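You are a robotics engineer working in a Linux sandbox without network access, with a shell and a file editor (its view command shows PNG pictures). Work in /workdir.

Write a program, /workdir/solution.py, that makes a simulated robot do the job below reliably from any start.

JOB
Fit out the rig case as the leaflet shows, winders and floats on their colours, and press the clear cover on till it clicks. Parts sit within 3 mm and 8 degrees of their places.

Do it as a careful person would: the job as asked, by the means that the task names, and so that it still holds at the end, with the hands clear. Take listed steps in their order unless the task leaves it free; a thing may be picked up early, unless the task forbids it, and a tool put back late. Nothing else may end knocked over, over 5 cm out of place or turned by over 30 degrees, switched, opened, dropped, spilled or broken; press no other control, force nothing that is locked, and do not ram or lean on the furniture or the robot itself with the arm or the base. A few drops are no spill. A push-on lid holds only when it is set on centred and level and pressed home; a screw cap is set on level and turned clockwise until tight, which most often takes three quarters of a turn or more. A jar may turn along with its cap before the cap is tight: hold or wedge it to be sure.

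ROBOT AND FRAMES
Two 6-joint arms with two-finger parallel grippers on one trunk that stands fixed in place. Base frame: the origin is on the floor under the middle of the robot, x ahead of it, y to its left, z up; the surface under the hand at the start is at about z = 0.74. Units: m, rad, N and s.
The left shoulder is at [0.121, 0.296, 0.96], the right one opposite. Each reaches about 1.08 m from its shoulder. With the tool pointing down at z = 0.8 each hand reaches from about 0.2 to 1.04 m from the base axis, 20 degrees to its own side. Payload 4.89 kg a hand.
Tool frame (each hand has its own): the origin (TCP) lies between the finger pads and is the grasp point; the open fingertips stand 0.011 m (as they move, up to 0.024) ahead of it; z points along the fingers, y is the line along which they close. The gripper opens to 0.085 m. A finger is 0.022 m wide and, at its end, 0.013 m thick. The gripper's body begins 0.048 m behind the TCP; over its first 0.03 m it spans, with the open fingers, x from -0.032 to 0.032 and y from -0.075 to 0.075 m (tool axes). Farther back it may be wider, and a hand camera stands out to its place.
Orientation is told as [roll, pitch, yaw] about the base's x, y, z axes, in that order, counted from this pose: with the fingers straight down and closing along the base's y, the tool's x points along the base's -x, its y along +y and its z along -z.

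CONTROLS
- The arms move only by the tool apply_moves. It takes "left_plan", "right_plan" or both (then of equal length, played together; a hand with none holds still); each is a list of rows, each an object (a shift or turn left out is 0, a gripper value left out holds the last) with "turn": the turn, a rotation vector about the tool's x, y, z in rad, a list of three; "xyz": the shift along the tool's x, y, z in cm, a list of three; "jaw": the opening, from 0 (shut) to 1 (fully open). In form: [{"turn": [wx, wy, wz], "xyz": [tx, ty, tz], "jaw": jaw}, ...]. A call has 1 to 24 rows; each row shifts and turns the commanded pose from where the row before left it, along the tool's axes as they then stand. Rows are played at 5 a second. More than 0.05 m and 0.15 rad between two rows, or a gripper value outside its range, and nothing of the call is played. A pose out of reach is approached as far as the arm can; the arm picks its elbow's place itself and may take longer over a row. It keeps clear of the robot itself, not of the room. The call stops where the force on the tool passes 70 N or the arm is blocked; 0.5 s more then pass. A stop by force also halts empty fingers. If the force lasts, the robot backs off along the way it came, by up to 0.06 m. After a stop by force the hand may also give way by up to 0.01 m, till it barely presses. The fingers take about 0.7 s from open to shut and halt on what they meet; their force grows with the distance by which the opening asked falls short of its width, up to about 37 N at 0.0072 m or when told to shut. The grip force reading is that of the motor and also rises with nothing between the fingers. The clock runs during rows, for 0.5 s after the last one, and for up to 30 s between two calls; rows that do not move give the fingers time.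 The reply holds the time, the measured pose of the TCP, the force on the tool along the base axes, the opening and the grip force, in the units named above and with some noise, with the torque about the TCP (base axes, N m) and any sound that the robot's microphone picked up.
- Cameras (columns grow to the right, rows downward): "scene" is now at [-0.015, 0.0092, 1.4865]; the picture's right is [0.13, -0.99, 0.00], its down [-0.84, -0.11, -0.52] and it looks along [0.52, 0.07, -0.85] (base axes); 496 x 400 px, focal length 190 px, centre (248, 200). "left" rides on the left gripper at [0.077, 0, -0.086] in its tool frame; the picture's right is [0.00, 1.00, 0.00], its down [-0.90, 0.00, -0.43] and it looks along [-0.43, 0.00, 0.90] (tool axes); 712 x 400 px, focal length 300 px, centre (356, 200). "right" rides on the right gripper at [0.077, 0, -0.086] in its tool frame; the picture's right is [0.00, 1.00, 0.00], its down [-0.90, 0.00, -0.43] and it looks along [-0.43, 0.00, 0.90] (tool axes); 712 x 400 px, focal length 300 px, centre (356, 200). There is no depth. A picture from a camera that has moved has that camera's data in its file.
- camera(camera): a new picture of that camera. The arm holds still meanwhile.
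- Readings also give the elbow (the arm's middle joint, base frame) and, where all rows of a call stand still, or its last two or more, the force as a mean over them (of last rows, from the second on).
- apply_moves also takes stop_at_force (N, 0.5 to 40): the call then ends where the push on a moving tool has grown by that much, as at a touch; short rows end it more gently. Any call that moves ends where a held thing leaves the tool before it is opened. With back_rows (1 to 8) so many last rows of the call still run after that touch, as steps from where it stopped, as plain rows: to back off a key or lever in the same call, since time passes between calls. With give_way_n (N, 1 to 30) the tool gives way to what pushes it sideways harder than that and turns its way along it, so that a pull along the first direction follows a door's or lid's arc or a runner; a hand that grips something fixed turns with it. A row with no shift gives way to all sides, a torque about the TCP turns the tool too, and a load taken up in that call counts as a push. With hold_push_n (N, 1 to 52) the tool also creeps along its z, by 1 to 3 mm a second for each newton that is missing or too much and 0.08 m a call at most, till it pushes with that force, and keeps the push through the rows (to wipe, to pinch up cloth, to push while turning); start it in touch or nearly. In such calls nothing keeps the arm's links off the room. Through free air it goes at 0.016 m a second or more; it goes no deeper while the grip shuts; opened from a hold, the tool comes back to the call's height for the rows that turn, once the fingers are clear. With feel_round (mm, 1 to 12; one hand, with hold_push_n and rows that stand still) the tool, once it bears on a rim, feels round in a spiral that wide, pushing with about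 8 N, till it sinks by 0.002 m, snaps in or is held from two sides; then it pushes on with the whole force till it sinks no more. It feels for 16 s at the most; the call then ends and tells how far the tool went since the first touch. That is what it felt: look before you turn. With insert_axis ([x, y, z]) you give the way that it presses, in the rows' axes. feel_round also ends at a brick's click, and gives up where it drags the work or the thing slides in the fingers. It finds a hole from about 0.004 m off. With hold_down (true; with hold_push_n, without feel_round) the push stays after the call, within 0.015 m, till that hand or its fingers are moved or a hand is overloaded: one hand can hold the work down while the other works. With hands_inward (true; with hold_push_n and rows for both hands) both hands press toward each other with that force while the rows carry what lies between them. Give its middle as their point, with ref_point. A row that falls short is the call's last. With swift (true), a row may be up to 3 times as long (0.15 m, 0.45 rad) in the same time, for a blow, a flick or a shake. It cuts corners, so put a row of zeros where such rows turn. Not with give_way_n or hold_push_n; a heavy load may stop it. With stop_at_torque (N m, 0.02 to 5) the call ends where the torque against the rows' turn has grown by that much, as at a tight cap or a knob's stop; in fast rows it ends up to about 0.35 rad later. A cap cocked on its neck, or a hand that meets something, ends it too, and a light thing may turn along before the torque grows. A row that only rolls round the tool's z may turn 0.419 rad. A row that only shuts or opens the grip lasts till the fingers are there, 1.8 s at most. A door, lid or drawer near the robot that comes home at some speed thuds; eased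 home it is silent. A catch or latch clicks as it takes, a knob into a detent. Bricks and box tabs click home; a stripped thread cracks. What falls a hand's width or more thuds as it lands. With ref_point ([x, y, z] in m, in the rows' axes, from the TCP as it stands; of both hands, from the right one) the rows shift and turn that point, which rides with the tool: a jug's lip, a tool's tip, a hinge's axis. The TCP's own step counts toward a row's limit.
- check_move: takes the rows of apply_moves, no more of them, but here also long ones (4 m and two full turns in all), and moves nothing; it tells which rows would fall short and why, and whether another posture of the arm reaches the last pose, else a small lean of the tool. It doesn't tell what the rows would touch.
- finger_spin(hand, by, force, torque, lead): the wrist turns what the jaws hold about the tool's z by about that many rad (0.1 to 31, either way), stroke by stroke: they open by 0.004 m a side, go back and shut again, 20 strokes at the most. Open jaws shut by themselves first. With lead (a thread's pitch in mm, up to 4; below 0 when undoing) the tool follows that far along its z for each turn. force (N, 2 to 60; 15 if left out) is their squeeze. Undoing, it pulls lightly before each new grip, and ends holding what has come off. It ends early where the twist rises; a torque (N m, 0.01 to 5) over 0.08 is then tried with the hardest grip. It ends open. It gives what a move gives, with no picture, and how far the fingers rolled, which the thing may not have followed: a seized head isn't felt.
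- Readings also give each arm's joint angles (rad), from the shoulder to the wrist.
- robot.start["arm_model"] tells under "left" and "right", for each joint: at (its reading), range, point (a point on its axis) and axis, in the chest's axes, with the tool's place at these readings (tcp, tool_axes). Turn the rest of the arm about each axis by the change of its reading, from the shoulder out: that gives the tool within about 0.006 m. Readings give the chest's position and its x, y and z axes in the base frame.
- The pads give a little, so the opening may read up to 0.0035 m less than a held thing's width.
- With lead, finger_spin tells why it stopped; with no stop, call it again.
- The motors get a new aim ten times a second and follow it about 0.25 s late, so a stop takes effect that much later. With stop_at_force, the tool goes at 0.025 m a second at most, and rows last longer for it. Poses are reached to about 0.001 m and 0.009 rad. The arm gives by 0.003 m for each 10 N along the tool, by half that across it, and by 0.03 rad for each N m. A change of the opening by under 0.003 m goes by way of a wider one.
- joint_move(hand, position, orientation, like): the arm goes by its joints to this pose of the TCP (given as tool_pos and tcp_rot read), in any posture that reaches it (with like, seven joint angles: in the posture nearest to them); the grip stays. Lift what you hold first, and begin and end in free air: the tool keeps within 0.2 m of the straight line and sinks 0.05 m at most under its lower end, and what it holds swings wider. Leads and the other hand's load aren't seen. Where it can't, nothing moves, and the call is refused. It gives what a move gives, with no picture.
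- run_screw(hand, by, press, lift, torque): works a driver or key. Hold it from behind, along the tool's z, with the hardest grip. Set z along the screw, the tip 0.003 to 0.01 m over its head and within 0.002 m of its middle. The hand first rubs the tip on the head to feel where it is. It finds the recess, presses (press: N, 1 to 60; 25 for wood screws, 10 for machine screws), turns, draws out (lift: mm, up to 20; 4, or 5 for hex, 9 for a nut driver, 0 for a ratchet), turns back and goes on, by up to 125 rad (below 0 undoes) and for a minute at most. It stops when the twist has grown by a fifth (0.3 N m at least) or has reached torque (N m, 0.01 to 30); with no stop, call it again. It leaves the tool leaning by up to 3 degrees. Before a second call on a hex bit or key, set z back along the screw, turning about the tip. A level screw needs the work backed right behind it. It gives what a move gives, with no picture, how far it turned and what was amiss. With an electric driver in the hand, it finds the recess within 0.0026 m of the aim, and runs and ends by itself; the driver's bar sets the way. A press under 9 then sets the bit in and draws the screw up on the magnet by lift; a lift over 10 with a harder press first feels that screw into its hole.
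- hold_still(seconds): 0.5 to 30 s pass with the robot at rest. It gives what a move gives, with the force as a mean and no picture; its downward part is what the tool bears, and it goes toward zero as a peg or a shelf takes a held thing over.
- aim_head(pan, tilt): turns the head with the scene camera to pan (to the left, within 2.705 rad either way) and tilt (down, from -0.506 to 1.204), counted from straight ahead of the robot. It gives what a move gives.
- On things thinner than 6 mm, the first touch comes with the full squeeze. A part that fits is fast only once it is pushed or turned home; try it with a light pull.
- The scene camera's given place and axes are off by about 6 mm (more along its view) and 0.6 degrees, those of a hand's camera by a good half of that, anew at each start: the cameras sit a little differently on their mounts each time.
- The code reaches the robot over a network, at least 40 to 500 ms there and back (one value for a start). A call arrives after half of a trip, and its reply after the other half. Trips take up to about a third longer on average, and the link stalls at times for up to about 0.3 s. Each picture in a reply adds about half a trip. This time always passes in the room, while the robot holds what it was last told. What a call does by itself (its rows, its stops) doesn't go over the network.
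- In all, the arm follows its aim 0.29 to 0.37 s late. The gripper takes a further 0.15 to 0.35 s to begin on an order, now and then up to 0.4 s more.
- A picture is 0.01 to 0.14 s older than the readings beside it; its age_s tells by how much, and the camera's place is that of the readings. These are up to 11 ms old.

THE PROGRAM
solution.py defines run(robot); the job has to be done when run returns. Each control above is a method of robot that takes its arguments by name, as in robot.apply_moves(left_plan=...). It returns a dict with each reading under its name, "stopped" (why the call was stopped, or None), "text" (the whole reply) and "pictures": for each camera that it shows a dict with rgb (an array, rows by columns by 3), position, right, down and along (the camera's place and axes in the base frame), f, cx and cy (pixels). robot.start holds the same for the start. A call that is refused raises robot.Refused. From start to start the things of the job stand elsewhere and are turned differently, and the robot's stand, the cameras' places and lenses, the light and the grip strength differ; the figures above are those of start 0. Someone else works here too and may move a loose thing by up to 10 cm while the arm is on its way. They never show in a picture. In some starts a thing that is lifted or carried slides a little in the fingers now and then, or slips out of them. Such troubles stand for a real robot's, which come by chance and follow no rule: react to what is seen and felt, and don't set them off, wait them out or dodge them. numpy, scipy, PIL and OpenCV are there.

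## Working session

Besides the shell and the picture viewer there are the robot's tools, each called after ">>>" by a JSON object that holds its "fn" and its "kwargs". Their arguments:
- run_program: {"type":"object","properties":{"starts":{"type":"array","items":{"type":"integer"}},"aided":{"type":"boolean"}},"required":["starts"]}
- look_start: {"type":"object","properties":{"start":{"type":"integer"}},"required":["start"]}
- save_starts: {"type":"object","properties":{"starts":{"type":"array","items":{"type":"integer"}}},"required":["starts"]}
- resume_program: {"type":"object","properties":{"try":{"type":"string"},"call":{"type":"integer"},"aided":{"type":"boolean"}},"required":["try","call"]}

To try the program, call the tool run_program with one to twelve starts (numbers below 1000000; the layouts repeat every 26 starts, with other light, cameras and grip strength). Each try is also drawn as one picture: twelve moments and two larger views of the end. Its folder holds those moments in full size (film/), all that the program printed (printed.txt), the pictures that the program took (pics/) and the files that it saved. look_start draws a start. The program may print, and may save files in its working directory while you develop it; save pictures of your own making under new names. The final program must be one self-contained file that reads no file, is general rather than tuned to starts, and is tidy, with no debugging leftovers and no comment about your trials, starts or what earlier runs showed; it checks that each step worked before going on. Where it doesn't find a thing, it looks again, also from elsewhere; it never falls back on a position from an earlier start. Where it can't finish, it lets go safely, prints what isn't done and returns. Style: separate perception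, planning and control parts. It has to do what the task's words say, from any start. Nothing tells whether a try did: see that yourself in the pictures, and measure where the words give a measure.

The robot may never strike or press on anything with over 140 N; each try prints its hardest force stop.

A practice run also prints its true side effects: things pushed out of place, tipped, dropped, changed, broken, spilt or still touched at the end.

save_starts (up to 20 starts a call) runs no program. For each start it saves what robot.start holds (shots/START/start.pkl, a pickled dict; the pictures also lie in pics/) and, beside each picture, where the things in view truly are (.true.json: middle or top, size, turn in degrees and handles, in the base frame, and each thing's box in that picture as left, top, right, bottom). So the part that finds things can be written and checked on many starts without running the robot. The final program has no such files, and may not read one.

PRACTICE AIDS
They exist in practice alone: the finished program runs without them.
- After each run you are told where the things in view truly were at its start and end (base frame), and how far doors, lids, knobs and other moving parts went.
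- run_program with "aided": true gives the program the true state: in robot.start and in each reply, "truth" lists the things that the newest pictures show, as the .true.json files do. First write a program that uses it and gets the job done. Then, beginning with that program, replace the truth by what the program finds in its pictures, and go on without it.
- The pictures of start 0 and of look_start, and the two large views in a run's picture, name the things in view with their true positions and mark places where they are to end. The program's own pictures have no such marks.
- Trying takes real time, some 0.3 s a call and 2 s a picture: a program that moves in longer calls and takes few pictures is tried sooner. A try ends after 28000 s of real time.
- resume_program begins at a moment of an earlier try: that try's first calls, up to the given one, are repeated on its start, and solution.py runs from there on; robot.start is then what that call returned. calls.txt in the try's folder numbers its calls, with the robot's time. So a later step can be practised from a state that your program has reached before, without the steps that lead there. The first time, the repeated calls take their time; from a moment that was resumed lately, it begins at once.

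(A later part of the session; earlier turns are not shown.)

```bash
cd /workdir && cat src/h_job.py
```

```text
# ---------------------------------------------------------------- control: carrying one thing

FEELING_ROUND = np.vstack([np.zeros((1, 3)), 1.2 * circle(4), 2.3 * circle(8)[[1, 5, 3, 7, 0, 4, 2, 6]]]) * MM


def held_in(tool, thing, grip):
    """The thing's pose in the tool's frame once the fingers have shut on it, which centres it between them."""
    held = tool.inverse() @ thing
    held.p[1] = grip.tool.inverse().p[1]
    return held


class Carry:
    """Carries out a planned transfer of one thing."""

    def __init__(self, lookout, name, transfer):
        self.lookout, self.scene, self.name, self.shape = lookout, lookout.scene, name, SHAPES[name]
        self.transfer, self.hand = transfer, lookout.hands[transfer.hand]
        self.held = transfer.grip.tool.inverse()
        self.bottomed = False

    def take(self):
        """Grip the thing and lift it."""
        scene, hand, name, stance = self.scene, self.hand, self.name, self.transfer.take
        if not hand.travel(stance.tool):
            raise Setback("there is no way to it", hand.name, stance.tool)
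        score, _ = scene.refit(name, [hand.look()], scene.poses[name], NEAR)
        note("confirm", name, score, _)  #DBG
        if score < 0.55 * SURE[self.shape.kind] and not scene.only_hidden(name):
            raise Setback("it isn't where it was")
        free = hand.descend(stance.tool.shifted(0.024 * UP), 4, 4 * MM)
        if free:
            hand.line_up(stance.tool, 0.8 * MM)
            free = hand.lower(stance.tool.p[2], 3, 2 * MM)
        if not free and hand.tool.p[2] > stance.tool.p[2] + 2 * MM:
            print("   touched", (hand.tool.p - stance.tool.p) * 1000)  #DBG
            raise Obstruction("the fingers touched something on the way down", hand.name, stance.tool)
        if self.transfer.grip.feel:
            self.feel_down()
        hand.set_opening(0)
        self.held = held_in(hand.tool, stance.thing, self.transfer.grip)
        print("   width", hand.opening, self.transfer.grip.width, hand.read("gripper_force"))  #DBG
        self.check_width()
        note("gripped", name, 0, hand.tool @ self.held)  #DBG
        hand.load, hand.load_width = self.held.outward(bulk(name)), self.transfer.grip.width
        hand.rise()

    def feel_down(self):
        """Touch what the thing lies on, and rise by as much as the fingertips advance when they shut."""
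        hand, stance, grip = self.hand, self.transfer.take, self.transfer.grip
        advance = fingertip_lead(grip.width) - fingertip_lead(stance.opening)
        hand.lower(stance.tool.p[2] - grip.feel - advance, 2.5, 0.8 * MM)
        print("   felt", (hand.tool.p - stance.tool.p) * 1000, advance * 1000, hand.read("force"))  #DBG
        hand.lift(np.clip(stance.tool.p[2] - 1.5 * MM - hand.tool.p[2], 0, max(advance - 0.3 * MM, 0)))

    def drag(self):
        """Press the shut fingertips on the thing and draw it along."""
        hand, start, end = self.hand, self.transfer.take.tool, self.transfer.leave.tool
        if not hand.travel(start):
            raise Setback("there is no way to it", hand.name, start)
        if hand.descend(start.shifted(0.012 * UP), 4, 4 * MM):
            hand.line_up(start, 0.8 * MM)
            if not hand.lower(start.p[2] - 4 * MM, 2, MM):
                print("   drag", (hand.tool.p - start.p) * 1000, (end.p - start.p) * 1000)  #DBG
                hand.wipe(end.p - start.p, 3)
                print("   dragged", (hand.tool.p - start.p) * 1000, hand.read("force"))  #DBG
                self.scene.poses[self.name] = self.scene.poses[self.name].shifted(0.7 * (end.p - start.p))
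        hand.rise()

    def pass_on(self):
        """Hand the thing over to the other hand, and have that bring it into its place."""
        giver, give, transfer = self.hand, self.transfer.leave, self.transfer.follows
        taker, take = self.lookout.hands[transfer.hand], transfer.take
        taker.set_opening(take.opening)
        if not giver.travel(give.thing @ self.held.inverse()):
            raise Setback("there is no way to the other hand", giver.name, give.tool)
        pose = giver.tool @ self.held @ give.thing.inverse() @ take.thing
        goal = pose @ transfer.grip.tool
        if not taker.travel(goal.shifted(-0.05 * goal.axis)):
            raise Setback("the other hand can't get to it", taker.name, take.tool)
        note("meeting", self.name, 0, pose); taker.look()  #DBG
        try:
            taker.shift(taker.tool.step_to(goal.shifted(-0.03 * goal.axis)))
            if not taker.move(straight(taker.aim.pose, goal.p - taker.tool.p, 4 * MM), 1, stop_at_force=4):
                raise Setback("the other hand touched it too soon")
            held = held_in(taker.tool, pose, transfer.grip)
            taker.set_opening(0)
            print("   handover", taker.opening, taker.read("force"), giver.read("force"))  #DBG
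            if abs(taker.opening - transfer.grip.width) > 2 * MM:
                raise Setback("the other hand didn't get hold of it")
        except Setback:
            taker.back_off(take.opening)
            raise
        self.transfer, self.hand, self.held = transfer, taker, held
        taker.load, taker.load_width = held.outward(bulk(self.name)), transfer.grip.width
        giver.back_off(give.opening)
        self.lookout.use(taker)
        self.insert()

    def check_width(self):
        """Make sure that the fingers have the right thing; the sinkers are told apart by their width."""
        scene, width = self.scene, self.hand.opening
        if self.name in SINKERS and self.transfer.grip.width == self.shape.size[0]:
            for other in set(SINKERS) - scene.seated:
                if abs(width - SHAPES[other].size[0]) < MM:
                    scene.felt.add(other)
                    scene.relabel(self.name, other, scene.poses[self.name])
        if abs(width - self.transfer.grip.width) > (4 if self.transfer.grip.feel else 2) * MM:
            self.hand.let_go(self.transfer.take.opening)
            scene.doubt(self.name)
            raise Setback("the grip had the wrong width", self.hand.name, self.transfer.take.tool)

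    def leave(self, stance):
        self.scene.poses[self.name] = self.hand.tool @ self.held
        self.hand.let_go(stance.opening)

    def set_down(self):
        """Leave the thing on a free spot."""
        hand, stance = self.hand, self.transfer.leave
        goal = stance.thing @ self.held.inverse()
        if not hand.travel(goal):
            raise Setback("there is no way to the free spot", hand.name, stance.tool)
        hand.descend(goal.shifted(-1.5 * MM * UP), 2, 0.8 * MM)
        print("   set down", (hand.tool.p - goal.p) * 1000)  #DBG
        if hand.tool.p[2] > goal.p[2] + 0.022:
            raise Obstruction("the spot for it isn't free", hand.name, stance.tool)
        self.leave(stance)

    def put_back(self, stances):
        """Leave the thing at the first of these stances that the hand gets to, or else right below the hand."""
        hand = self.lookout.use(self.hand)
        for stance in stances:
            goal = stance.thing @ self.held.inverse()
            if hand.travel(goal):
                self.thread(goal, 0.018 if stance is self.transfer.home else 0.04, np.eye(3))
                break
        else:
            hand.lower(TABLE, 3, 2 * MM)
        self.leave(stance)

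    def thread(self, goal, depth, axes, beyond=3 * MM):
        """Lower the thing into a holder this deep; where it lands on the rim, feel round for the way in."""
        hand, stops, offsets = self.hand, [], list(FEELING_ROUND @ axes.T)
        while offsets and len(stops) < 18:
            target = goal.shifted(offsets[0])
            hand.line_up(target)
            free = hand.lower(goal.p[2] - beyond, 5, 1.2 * MM)
            miss = hand.tool.p - target.p
            print("   thread", free, offsets[0] * 1000, miss * 1000, hand.read("force"))  #DBG
            stops.append(miss[2])
            repeats = 5 if self.shape.kind == "divider" else 2
            slid = len(stops) >= repeats and np.ptp(stops[-repeats:]) < MM and miss[2] < depth - 3 * MM
            if free or slid or miss[2] < 2.8 * MM:
                self.bottomed = free or miss[2] < 2.8 * MM
                return True
            if np.hypot(*miss[:2]) < 0.7 * MM or len(stops) > 2:
                offsets.pop(0)
            hand.lift(2.5 * MM)
        return False

    def insert(self):
        """Bring the thing into its place in the case, and leave it there."""
        scene, hand, name, stance = self.scene, self.hand, self.name, self.transfer.leave
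        place, fall = scene.case.inverse() @ stance.thing, SHORT_FALL.get(name, 0)
        depth = SEAT_DEPTH[self.shape.kind] - fall
        aside = [0, -3 * MM * (name == "short divider"), depth + 5 * MM]
        goal = lambda shift=0: scene.case @ place.shifted(shift) @ self.held.inverse()
        for _ in range(3):
            if not hand.travel(goal()):
                raise Setback("there is no way to the case", hand.name, stance.tool)
            if self.case_stays():
                if not hand.descend(goal(aside), 4, 3 * MM):
                    hand.lift(3 * MM)
                if self.case_stays():
                    break
        else:
            raise Setback("the case doesn't stay put")
        if not self.thread(goal(), depth, scene.case.R, 0 if fall else 3 * MM):
            raise Setback("it doesn't go into its place")
        if name == "cover":
            self.press_home(goal())
        self.leave(stance)

    def case_stays(self):
        """Look at the case, which is loose; False if it has been moved."""
        pose, before = self.hand.tool @ self.held, self.scene.case.outward(CASE_BLOCK)
        note("held", self.name, 0, pose)  #DBG
        self.lookout.track_case(self.hand.look(), [pose.outward(points) for points, _ in self.shape.pieces])
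        return np.abs(self.scene.case.outward(CASE_BLOCK) - before).max() < 6 * MM

    def press_home(self, goal):
        hand = self.hand
        for force in (32, 40):
            hand.lower(goal.p[2] - 0.015, force, MM)
            print("   pressed", force, (hand.tool.p - goal.p) * 1000, hand.sounds[-3:])  #DBG
            if any("snap" in sound or "click" in sound for sound in hand.sounds[-4:]):
                return
        raise NoClick("it doesn't click")


# ---------------------------------------------------------------- control: the job

class Job:
    def __init__(self, robot):
        readings = dict(robot.start)
        self.hands = {name: Hand(robot, name, readings) for name in HANDS}
        self.lookout = Lookout(self.hands)
        self.scene = self.lookout.scene
        self.shunned, self.setbacks = [], []

    def planner(self, name, without=()):
        planner = Planner({hand.name: hand.arm for hand in self.lookout.ready_hands()}, self.scene, name, without)
        planner.refused += self.shunned
        return planner

    def checked(self, planner, plan):
        """The first transfer of this planning function that the robot itself finds within reach, or None."""
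        for _ in range(20):
            transfer = plan()
            if transfer is None:
                break
            hand = self.lookout.use(self.hands[transfer.hand])
            hand.set_opening(transfer.take.opening)
            short = [stance.tool for stance in (transfer.take, transfer.leave) if not hand.can_reach(stance.tool)]
            print("   plan", transfer.hand, round(transfer.cost, 1), transfer.grip.cost, "refused", len(short))  #DBG
            if not short:
                return transfer
            planner.refused += [(hand.name, tool) for tool in short]
        return None

    def carry_out(self, name, transfer, ending):
        """Take the thing and end with this step.

        After a setback the hand is left empty and clear; after the same one again, this grip is shunned."""
        carry = Carry(self.lookout, name, transfer)
        try:
            try:
                carry.take()
                ending(carry)
            except Setback as setback:
                if setback.tool is None and str(setback) in self.setbacks:
                    self.shunned.append((transfer.hand, transfer.take.tool))
                self.setbacks.append(str(setback))
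                if carry.hand.holding:
                    carry.put_back([self.planner(name).refuge(carry.transfer), carry.transfer.home])
                raise
        finally:
            hand = carry.hand
            if hand.load_width:
                note("lost", name, 0, hand.tool)  #DBG
                pose = hand.tool @ carry.held
                self.scene.poses[name] = Pose([*pose.p[:2], TABLE + 0.02], pose.R)
                hand.let_go(hand.opening + 0.008)
        return carry

    def set_aside(self, planner, shunned=None):
        """Move the planner's thing to a free spot, away from the shunned point; False if there is no way."""
        scene, name = self.scene, planner.name
        transfer = self.checked(planner, lambda: planner.stopover(scene.poses[name], scene.drop_point(name), shunned))
        if transfer is not None:
            self.carry_out(name, transfer, Carry.set_down)
        return transfer is not None

    def drag_clear(self, planner):
        """Draw the planner's thing off what hems it in; False if there is no way."""
        name = planner.name
        transfer = self.checked(planner, lambda: planner.drag(self.scene.poses[name]))
        if transfer is not None:
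            Carry(self.lookout, name, transfer).drag()
        return transfer is not None

    def make_room(self, name):
        """Move a loose neighbour away that keeps the fingers from this thing; False if there is none."""
        scene, start = self.scene, self.scene.poses[name]
        gaps = {other: np.linalg.norm(pose.p - start.p) for other, pose in scene.poses.items()
                if other != name and other not in scene.seated and SHAPES[other].round}
        for other in sorted(gaps, key=gaps.get):
            if (gaps[other] < 0.08 + SHAPES[name].reach and self.planner(name, [other]).can_take(start)
                    and self.lookout.locate(other) and self.set_aside(self.planner(other), start.p)):
                return True
        return False

    def advance(self, name):
        """Bring a thing that has just been seen one step nearer to its place; False if there is no way."""
        scene, planner = self.scene, self.planner(name)
        start, seat = scene.poses[name], scene.drop_point(name)
        transfer = self.checked(planner, lambda: planner.transfer(start, [seat]))
        if transfer is None and name in HOLDERS:
            transfer = self.checked(planner, lambda: planner.handover(start, seat))
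        if transfer is not None:
            carry = self.carry_out(name, transfer, Carry.pass_on if transfer.follows else Carry.insert)
            self.check_seats([name], [carry.hand.look()], wary=not carry.bottomed)
            return True
        return SHAPES[name].round and self.set_aside(planner) or self.make_room(name) or self.drag_clear(planner)

    def check_seats(self, names, views, wary=False):
        """Count as seated those of these things that the views, or else a closer look, find in their places."""
        scene = self.scene
        self.lookout.track_case(views[-1])
        for name in names:
            scene.seated.add(name)
            scene.move_case(scene.case)
            doubtful = wary or not scene.shows_seated(name, views)
            if doubtful and self.lookout.locate(name) and not scene.at_seat(name, scene.poses[name]):
                print(f"{name}: it isn't in its place")
                scene.seated.remove(name)
            scene.move_case(scene.case)

    def fit_part(self, name):
        """Go on with one thing till it sits in its place or nothing more can be done about it."""
        scene = self.scene
        self.shunned, self.setbacks, scene.doubted = [], [], []
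        for _ in range(10):
            try:
                if name in scene.seated:
                    return
                if not self.lookout.locate(name):
                    print(f"{name}: it can't be found")
                    return
                if name != "cover" and scene.at_seat(name, scene.poses[name]):
                    scene.seated.add(name)
                elif not self.advance(name):
                    print(f"{name}: the fingers can't get at it")
                    if not (self.shunned or scene.doubt(name)):
                        return
                    self.shunned = []
            except Setback as setback:
                print(f"{name}: {setback}")
                if isinstance(setback, NoClick):
                    return
                if setback.tool is not None:
                    self.shunned.append((setback.hand, setback.tool))
                if isinstance(setback, Obstruction):
                    point = setback.tool.p
                    self.lookout.find_loose(self.lookout.survey(point, 0.14), point, 0.14)
                    self.lookout.locate("cover")

    def secure(self, name):
        """Stand a thing that is about to topple off the board on a safe spot, before the board gets jogged."""
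        try:
            if self.scene.on_brink(name) and self.lookout.locate(name) and self.scene.on_brink(name):
                self.set_aside(self.planner(name))
        except Setback as setback:
            print(f"{name}: {setback}")

    def do(self):
        scene, parts = self.scene, [name for name in SHAPES if name != "cover"]
        if not self.lookout.get_bearings():
            return
        for name, pose in self.scene.poses.items(): note("survey", name, 0, pose)  #DBG
        for name in parts:
            self.secure(name)
        for _ in range(3):
            for name in parts:
                self.fit_part(name)
            views = self.lookout.case_views(self.lookout.ready_hands()[0], CALIBRATION_VIEWS[::2])
            if views:
                self.check_seats([name for name in parts if name in scene.seated], views)
            if scene.seated.issuperset(parts):
                self.fit_part("cover")
            if "cover" in scene.seated:
                return

    def withdraw(self):
        """Set down what a hand may still hold, and bring the hands out of the way."""
        for hand in self.hands.values():
            if hand.holding:
                hand.lower(TABLE, 3, 2 * MM)
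                hand.let_go(hand.opening + 0.008)
        self.lookout.hand.park()


def run(robot):
    job = Job(robot)
    for step in (job.do, job.withdraw):
        try:
            step()
        except Exception as trouble:
            print("CRASH " + traceback.format_exc()[-1500:])  #DBG
            print(f"Gave up: {trouble}")
    undone = [name for name in SHAPES if name not in job.scene.seated]
    print("Not in place: " + ", ".join(undone) if undone else "The rig case is fitted out and closed.")
```

```bash
cd /workdir && cat src/g_lookout.py src/c3_things.py
```

```text
# ---------------------------------------------------------------- control: looking round

LOOK_DOWN = 0.44
OVERVIEWS = ((0.5, 0.22, 0.25), (0.42, 0.15, LOOK_DOWN), (0.45, 0.45, 0.3))
CALIBRATION_VIEWS = ((0.0, 0.3, 0.0), (1.5, 0.1, 0.06), (1.5, 0.2, -0.08), (0.0, 0.0, 0.08),
                     (-1.5, 0.2, 0.08), (-1.5, 0.0, -0.06))
CLOSE_OFFSETS = np.array([(0, 0), (25, 0), (50, 0), (0, 45), (0, -45), (-40, 0), (0, 80), (0, -80)]) * MM
SURE = {"winder": 0.55, "tub": 0.46, "float": 0.44, "sinker": 0.42, "divider": 0.45, "cover": 0.45}


def leaning(yaw, pitch):
    return yawed(yaw) @ turn([0, pitch, 0]) @ TOOL_DOWN


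def camera_at(hand, place, axes):
    """The tool pose with these axes that brings the hand's camera to this place."""
    return Pose(place - axes @ hand.camera.mount.p, axes)


class Lookout:
    """Takes the hand cameras round and keeps the scene up to date."""

    def __init__(self, hands):
        self.hands, self.scene = hands, Scene()
        self.calibrated = {}
        self.hand = hands["right"]

    def use(self, hand):
        """Make this the working hand; the other one gets out of its way."""
        for other in self.hands.values():
            if other is not hand:
                other.park()
        self.hand = hand
        return hand

    def view_from(self, hand, poses):
        """A list with the view from the first of these poses that the hand gets to, or an empty one."""
        body = hand_surface(round(hand.opening / MM))
        reachable = itertools.compress(poses, hand.arm.inverse(poses)[1] > 0.1)
        for pose in itertools.islice((pose for pose in reachable if hand.skyline.room(pose.outward(body)) >= 8), 8):
            if self.use(hand).travel(pose):
                return [hand.look()]
        return []

    def ready_hands(self):
        return sorted(self.calibrated.values(), key=lambda hand: hand is not self.hand)

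    def overview(self, hand, stations):
        return [view for x, y, pitch in stations for view in
                self.view_from(hand, [camera_at(hand, [x, y * hand.side, TABLE + 0.51], leaning(0, pitch))])]

    def case_views(self, hand, stations=CALIBRATION_VIEWS):
        """Views of the case from all round."""
        case, views = self.scene.case, []
        for yaw, pitch, aside in stations:
            poses = []
            for spin in (0, 0.4, -0.4):
                axes = leaning(wrap(2 * case.yaw + np.pi) / 2 + yaw + spin, pitch)
                right, down, along = (axes @ hand.camera.mount.R).T
                poses.append(camera_at(hand, case.p - 0.22 * along + 0.04 * down + aside * right, axes))
            views += self.view_from(hand, poses)
        return views

    def calibrate(self, hand):
        """Refine the hand camera's mount and white balance on the empty case, and read its colours."""
        scene = self.scene
        for _ in range(3):
            views = self.case_views(hand)
            if len(views) < 4:
                return
            case, score = fit_mount(views, scene.case.p)
            print("calibrated", hand.name, len(views), round(score, 2))  #DBG
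            if score > 0.75:
                hand.camera.gains = white_balance(views, case)
                scene.case, scene.seats = case, seats(*read_colours(views, case))
                self.calibrated[hand.name] = hand
                return
            scene.case = spot_case(views[-2:], *around(case.p, 0.13), (-8 * MM, 0, 8 * MM))
            hand.camera.mount = hand.camera.given

    def get_bearings(self):
        """Find the case and the board, calibrate the cameras, and survey the table."""
        scene, overviews = self.scene, []
        for stations in (OVERVIEWS[:2], OVERVIEWS[2:]):
            for hand in (self.hands["right"], self.hands["left"]):
                views = self.overview(hand, stations)
                overviews += views
                if scene.case is None:
                    fits = [fit_case([view], [spot_case([view], *WORK_AREA)])[::-1] for view in views]
                    print("case", [round(f[0], 2) for f in fits])  #DBG
                    score, case = best_of(fits)
                    scene.case = case if score > 0.4 else None
                if scene.case is not None and hand.name not in self.calibrated:
                    self.calibrate(hand)
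            scene.board = find_board(overviews) if self.calibrated else None
            if scene.board is not None:
                break
        else:
            return False
        views = self.survey(scene.board.p, 0.3)
        scene.leaflet = find_leaflet(overviews + views, scene.board)
        note("leaflet", "case leaflet", 0, scene.leaflet and scene.leaflet @ Pose([0, 0.095, 0.133]))  #DBG
        self.hands["left"].skyline = self.hands["right"].skyline = Terrain(leaflet_bodies(scene.leaflet))
        scene.assign(["cover"], scene.search(overviews, ["cover"], *WORK_AREA))
        for name, place in HOLDERS.items():
            scene.assign([name], [(*scene.refit(name, views, scene.board @ Pose(place)), name)])
        self.find_loose(views, scene.board.p, 0.32)
        self.locate("cover")
        return True

    def find_loose(self, views, middle, radius):
        """Look anew for all round parts that were last seen within this radius, or not at all."""
        scene = self.scene
        for kinds in (("winder", "tub"), ("float",), ("sinker",)):
            names = [name for name in SHAPES if SHAPES[name].kind in kinds and name not in scene.seated
                     and (name not in scene.poses or np.abs(scene.poses[name].p - middle)[:2].max() < radius - 0.02)]
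            scene.assign(names, scene.search(views, names, *around(middle, radius)))

    def survey(self, middle, radius):
        """Views from straight above that cover this radius round a point."""
        spread = radius - 0.13
        offsets = ((-0.45, 0.75), (0.4, 0.75), (1.0, 0.6), (1.0, -0.7), (0.4, -0.85), (-0.45, -0.85))
        if spread < 0.05:
            spread, offsets = 0.06, ((-0.5, 1.0), (1.0, 0.0), (-0.5, -1.0))
        views = []
        for offset in offsets:
            x, y = middle[:2] + spread * np.array(offset)
            for hand in self.ready_hands():
                place = [max(x, 0.27), y, TABLE + 0.36]
                taken = self.view_from(hand, [camera_at(hand, place, leaning(yaw, LOOK_DOWN)) for yaw in (0, 0.6, -0.6)])
                views += taken
                if taken:
                    break
        return views

    def close_views(self, point, facings, height):
        """Views from close over the point, taken from well apart and near these yaws."""
        for hand in self.ready_hands():
            views = []
            for facing in facings:
                yaws = sorted(np.arange(-np.pi, np.pi, np.pi / 8), key=lambda yaw: abs(wrap(yaw - facing)))
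                poses = [Pose([*(point[:2] + offset), height], leaning(yaw, 0)) for offset in CLOSE_OFFSETS for yaw in yaws]
                views += self.view_from(hand, [pose for pose in poses if all(
                    angle_between(pose.R[:, 0], view.tool.R[:, 0]) > 1.1 for view in views)])
            if len(views) == len(facings):
                return views
        return []

    def close_fit(self, name, guess):
        """Score and pose of the thing's best fit near the guess, and the close views that it comes from."""
        scene, shape = self.scene, SHAPES[name]
        facing, apart = (0.0, 0.7) if shape.round else (wrap(2 * guess.yaw) / 2, 1.0)
        height = max(TABLE + 0.125, guess.outward(shape.points)[:, 2].max() + 0.075)
        views = self.close_views(guess.p, (facing - apart, facing + apart), height)
        if views and scene.off_board(guess.p) < 0.02:
            scene.track_board(views)
        if views and scene.in_case(guess.p, 0.05):
            self.track_case(views[-1])
        score, pose = scene.fit_closely(name, views, guess)
        note("examine", name, score, pose)  #DBG
        return score, pose, views

    def examine(self, name, guess, wary=True):
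        """Look closely for the thing near this pose; True if it is there."""
        scene, sure = self.scene, SURE[SHAPES[name].kind]
        score, pose, views = self.close_fit(name, guess)
        if score > 0.8 * sure and np.linalg.norm((pose.p - guess.p)[:2]) > 0.02:
            score, pose, views = self.close_fit(name, pose)
        if score < sure:
            return False
        if wary and name in SINKERS and name not in scene.felt:
            for other in set(SINKERS) - {name, *scene.seated, *scene.felt}:
                rival, place = scene.fit_closely(other, views, pose)
                note("rival", other, rival, place)  #DBG
                if rival > score + 0.07 and np.linalg.norm(place.p - pose.p) < 0.008:
                    scene.relabel(name, other, place)
                    return name in scene.poses and self.examine(name, scene.poses.pop(name), wary=False)
        scene.poses[name] = pose
        scene.refresh(views, pose.p, name)
        return True

    def sightings(self, name, last):
        """Lists of fits of a missing thing, from ever farther round where it was last."""
        scene = self.scene

        def surveyed(middle, radius):
            return scene.search(self.survey(middle, radius), [name], *around(middle, radius))

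        def in_case():
            views = self.case_views(self.ready_hands()[0], CALIBRATION_VIEWS[:5])
            return scene.search_case(views, name) if views and SHAPES[name].round and self.track_case(views[0]) else []

        near_case = last is not None and scene.in_case(last.p, 0.06)
        if last is not None:
            yield surveyed(last.p, 0.14)
        if near_case and name not in SINKERS:
            yield in_case()
        for middle in (scene.case.p, scene.board.p) if near_case else (scene.board.p, scene.case.p):
            yield surveyed(middle, 0.32)
        if not near_case or name in SINKERS:
            yield in_case()

    def locate(self, name):
        """Find the thing where it was last seen, else nearby, else anywhere; True if it is found."""
        last = self.scene.poses.pop(name, None)
        if last is not None and self.examine(name, last):
            return True
        for fits in self.sightings(name, last):
            for score, pose, _ in ranked(fits)[:3]:
                note("sighted", name, score, pose)  #DBG
                if score > 0.8 * FOUND[SHAPES[name].kind] and self.examine(name, pose):
                    return True
        return False

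    def track_case(self, view, hidden=()):
        """Update the case's pose from a view; False if the view doesn't show it well enough."""
        scene = self.scene
        bodies = scene.bodies() + list(hidden)
        case, score = fit_case([view], [scene.case], bodies)
        if score < 0.6:
            case, score = max((case, score), fit_case([view], [spot_case([view], *around(case.p, 0.13))], hidden),
                              key=lambda fit: fit[1])
        note("case", "case", score, case)  #DBG
        if score > 0.45:
            scene.move_case(case)
        return score > 0.45


# ---------------------------------------------------------------- perception: the other things

def outline(view, shape, pose, spacing):
    """For each piece the points along its visible outline, with their normals in the picture."""
    loops = []
    for own, paints in shape.pieces:
        points = pose.outward(own)
        pixels = view.project(points)
        order = cv2.convexHull(pixels.astype(np.float32), returnPoints=False)[:, 0]
        loop = np.r_[order, order[0]]
        sides = np.diff(pixels[loop], axis=0)
        marks = np.r_[0, np.cumsum(np.linalg.norm(sides, axis=1))]
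        at = np.linspace(0, marks[-1], int(np.clip(marks[-1] / spacing, 8, 250)), endpoint=False) + 0.01
        side = (np.searchsorted(marks, at) - 1).clip(0, len(order) - 1)
        samples = np.stack([np.interp(at, marks, points[loop, k]) for k in range(3)], 1)
        distance = np.linalg.norm(points.mean(0) - view.pose.p)
        loops.append((distance, samples, side, pixels[order], unit(sides[:, ::-1] * [1, -1]), paints))
    for distance, samples, side, _, normals, paints in loops:
        shown = np.ones(len(samples), bool)
        if shape.kind == "winder":
            shown &= np.abs(pose.inward(samples)[:, 2]) > 3.5 * MM
        for other, _, _, corners, facing, _ in loops:
            if other < distance:
                shown &= (view.project(samples) @ facing.T - (corners * facing).sum(1)).max(1) > 1
        yield samples[shown], normals[side[shown]], paints


def match_outline(view, clear, shape, pose, reach, floor):
    """Where the picture has the thing's outline: points, slopes, misses and how sure each is."""
    scale = view.focal / max(np.linalg.norm(pose.p - view.pose.p), 0.05)
    reach = max(2.0, reach * scale)
    offsets = np.arange(-np.ceil(reach) - 2, np.ceil(reach) + 2.01, 0.5)
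    for points, normals, paints in outline(view, shape, pose, 2):
        pixels = view.project(points)
        sighted = (view.sample(clear, pixels) > 0.99) & (points[:, 2] > floor)
        if sighted.sum() < 2:
            continue
        points, normals = points[sighted], normals[sighted]
        lines = pixels[sighted, None] + offsets[:, None] * normals[:, None]
        colour, paint = view.sample(view.rgb, lines), view.sample(view.paint(*paints), lines)
        colour = cv2.blur(colour, (1, 3))
        inner, outer = colour[:, 3:-5], colour[:, 5:-3]
        contrast = np.linalg.norm(outer - inner, axis=2) / ((outer + inner).max(2) / 2 + 15)
        merit = (0.1 + 0.9 * paint[:, :-8]) * (1 - 0.7 * paint[:, 8:]) * view.sample(clear, lines)[:, 4:-4]
        misses, index, strength = best_offsets(contrast, offsets[4:-4], reach, merit)
        yield points, view.slopes(points, normals), misses, merit[index] * np.minimum(strength / 0.09, 1)


# How firmly a fit is tied to its guess: along, then about, the three axes.
LOOSE = np.array([1e3, 1e3, 1e3, 3.0, 3.0, 3.0])
RESTING = np.array([1e3, 1e3, 1e12, 1e9, 1e9, 3.0])
LEVEL = np.array([1e3, 1e3, 1e3, 1e9, 1e9, 3.0])
FAR, NEAR = (7, 5, 3, 2, 1.2), (2.5, 1.5, 1.2, 1.2)
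LENGTHWISE = (7, 4, 22, 14) + FAR


def fit_shape(sights, shape, guess, stiffness, reaches, axes=np.eye(3), floor=0.0):
    """How well (0 to 1) the thing's outline meets the views near the guess, and at which pose.

    Sights are views with their masks. Reaches (mm) tell how far edges are sought in each round."""
    pose, score = guess, 0.0
    for reach in reaches:
        matches = [match for view, clear in sights
                   for match in match_outline(view, clear, shape, pose, reach * MM, floor)]
        if not matches:
            return 0.0, guess
        points, slopes, misses, sure = (np.concatenate(column) for column in zip(*matches))
        rows = np.hstack([slopes @ axes, np.cross(points - pose.p, slopes) @ axes])
        strain = np.r_[(pose.p - guess.p) @ axes, turn_vector(pose.R @ guess.R.T) @ axes]
        weight = np.sqrt(sure)
        step = robust_step(rows * weight[:, None], misses * weight, 0.4 * reach, stiffness, strain)
        pose = pose.nudged(np.r_[axes @ step[:3], axes @ step[3:]])
        score = np.sum(sure / (1 + (misses - rows @ step) ** 4)) / max(len(sure), 30)
    return score, pose


EDGE_WEIGHT, PAINT_WEIGHT, GLINT_WEIGHT = 0.6, 0.4, 0.15


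def eye_of(shape, pose):
    """Where a sinker at this pose has its bright wire eye, as a row of one point."""
    return pose.outward([[0, 0, shape.size[2] / 2 - 2.5 * MM]])


def shows_eye(view, shape, pose):
    return view.at(view.glints * view.clear, eye_of(shape, pose))[0] > 0.75


def eye_glints(views, shape, pose):
    """Whether a sinker's eye glints in most of the views that show its place, and in two at least."""
    eye = eye_of(shape, pose)
    showing = sum(view.at(view.clear, eye)[0] for view in views)
    return sum(view.at(view.glints * view.clear, eye)[0] > 0.5 for view in views) >= max(2, 0.6 * showing)


def shows_eye_over_cup(view, shape, seat):
    """Whether a seated sinker's eye shows, brighter than the rim of its cup, which may glint too."""
    smooth = cv2.GaussianBlur(view.brightness, (0, 0), 0.7)
    eye = eye_of(shape, seat) + np.vstack([radius * MM * circle(8) for radius in (0, 1, 2)])
    rim = seat.outward((shape.size[0] / 2 + 3 * MM) * circle(24) + (SEAT_DEPTH["sinker"] - shape.size[2] / 2) * UP)
    return shows_eye(view, shape, seat) and view.at(smooth, eye).max() > np.percentile(view.at(smooth, rim), 75) + 0.03


def probes(view, shape, pose):
    """Pixels, layers of evidence and weights whose sum tells whether the thing is at this pose."""
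    scale = view.focal / np.linalg.norm(pose.p - view.pose.p)
    loops = list(outline(view, shape, pose, max(2, 0.12 * shape.reach * scale)))
    points, normals = (np.vstack([loop[k] for loop in loops]) for k in (0, 1))
    pixels, (x, y), painted = view.project(points), normals.T, len(loops[0][0])
    band = normals[:painted] * max(1.5, 1.8 * MM * scale)
    found = [(pixels, layer, EDGE_WEIGHT * part / max(len(x), 1)) for layer, part in enumerate((x * x - y * y, 2 * x * y))]
    found += [(pixels[:painted] + reach * band, 2, PAINT_WEIGHT * share / max(painted, 1))
              for reach, share in ((-1, 0.5), (-2, 0.5), (1, -0.8))]
    if shape.kind == "sinker":
        found.append((view.project(eye_of(shape, pose)), 3, GLINT_WEIGHT))
    return (np.vstack([places for places, _, _ in found]),
            *(np.concatenate([np.broadcast_to(probe[k], len(probe[0])) for probe in found]) for k in (1, 2)))


def sweep(sights, shape, guesses, shifts):
    """For each guess the shift that fits the views best: a list of scores and poses."""
    middle = np.mean([guess.p for guess in guesses], 0) + shifts.mean(0)
    gain, count = np.zeros((2, len(guesses), len(shifts)), np.float32)
    for view, clear in sights:
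        centre = view.project(middle)
        moved = [view.project(guess.p + shifts) - centre for guess in guesses]
        marks = [probes(view, shape, Pose(middle, guess.R)) for guess in guesses]
        size = int(max(np.abs(mark[0] - centre).max(initial=1) for mark in marks)) + 2
        span = int(np.abs(moved).max()) + 2
        if size + span > 400:
            continue
        window = floor_grid([-size - span] * 2, [size + span + 1] * 2, 0, 1)[..., :2] + centre
        shown = view.sample(clear, window)
        layers = np.stack([view.sample(layer, window) * shown
                           for layer in (*view.edges, view.paint(*shape.pieces[0][1]), view.glints)])
        cuts = np.lib.stride_tricks.sliding_window_view(layers, (2 * span + 1,) * 2, (1, 2))
        shown = cv2.blur(shown, (size, size))
        for k, (pixels, layer, weights) in enumerate(marks):
            columns, rows = np.round(pixels - centre).astype(int).T + size
            response = np.einsum("k,kij->ij", weights.astype(np.float32), cuts[layer, rows, columns])
            gain[k] += view.sample(response, moved[k] + span)
            count[k] += view.sample(shown, moved[k] + span + size)
    scores = gain / np.maximum(count, 0.7 * len(sights))
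    return [(row.max(), guess.shifted(shifts[row.argmax()])) for guess, row in zip(guesses, scores)]


def shift_grid(span, lifts=(0.0,)):
    return np.vstack([floor_grid([-span] * 2, [span + MM / 2] * 2, lift, 1.25 * MM).reshape(-1, 3) for lift in lifts])


def rate(sights, shape, fit):
    """A fit's score with the paint inside the outline, and a sinker's eye, counted in."""
    score, pose = fit
    return (0.5 * score + 0.5 * sweep(sights, shape, [pose], np.zeros((1, 3)))[0][0]) * (1 if len(sights) > 1 else 0.8), pose


def presence(views, paints, grid):
    """Share of the views in which each point of the grid shows these paints."""
    seen = sum(view.at(view.clear, grid) for view in views)
    painted = sum(view.at(view.paint(*paints) * view.clear, grid) for view in views)
    return painted / np.maximum(seen, min(len(views), 1.5))


def patches(views, paints, low, high, height, radius):
    """Middles of the likeliest patches of these paints and of about this radius."""
    step = 2 * MM
    grid = floor_grid(np.subtract(low, 0.04), np.add(high, 0.04), height, step)
    share = presence(views, paints, grid) ** 2
    size = radius / step
    stand_out = cv2.GaussianBlur(share, (0, 0), 0.6 * size) - cv2.GaussianBlur(share, (0, 0), 2 * size)
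    peaks = stand_out == cv2.dilate(stand_out, np.ones((2 * int(size) + 3,) * 2, np.uint8))
    peaks &= (stand_out > 0.06) & (grid[..., :2] > low).all(2) & (grid[..., :2] < high).all(2)
    return grid[peaks][np.argsort(-stand_out[peaks])[:60]]


def spot_oblongs(views, paints, low, high, height, size, border, step):
    """Level poses, well apart, at which an oblong of these paints stands out from its border."""
    half = int(np.hypot(*size) / 2 / step + border / step) + 1
    grid = floor_grid(np.subtract(low, half * step), np.add(high, half * step), height, step)
    share = presence(views, paints, grid)
    cells = floor_grid([-half] * 2, [half + 1] * 2, 0, 1) * step
    best = turned = 0.0
    for yaw in np.radians(np.arange(-90, 90, 2)):
        beyond = (np.abs(cells @ yawed(yaw))[..., :2] - np.divide(size, 2)).max(2)
        inside, round_it = beyond < step / 2, (beyond > step) & (beyond < step + border)
        template = (inside / inside.sum() - round_it / round_it.sum()).astype(np.float32)
        scores = cv2.matchTemplate(share, template, cv2.TM_CCORR)
        best, turned = np.maximum(best, scores), np.where(scores > best, yaw, turned)
    poses = []
    while best.max() > 0.25 and len(poses) < 3:
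        row, column = np.unravel_index(best.argmax(), best.shape)
        poses.append(level_pose(*grid[row + half, column + half], turned[row, column]))
        cv2.circle(best, (int(column), int(row)), int(0.6 * size[0] / step), 0, -1)
    return poses
```

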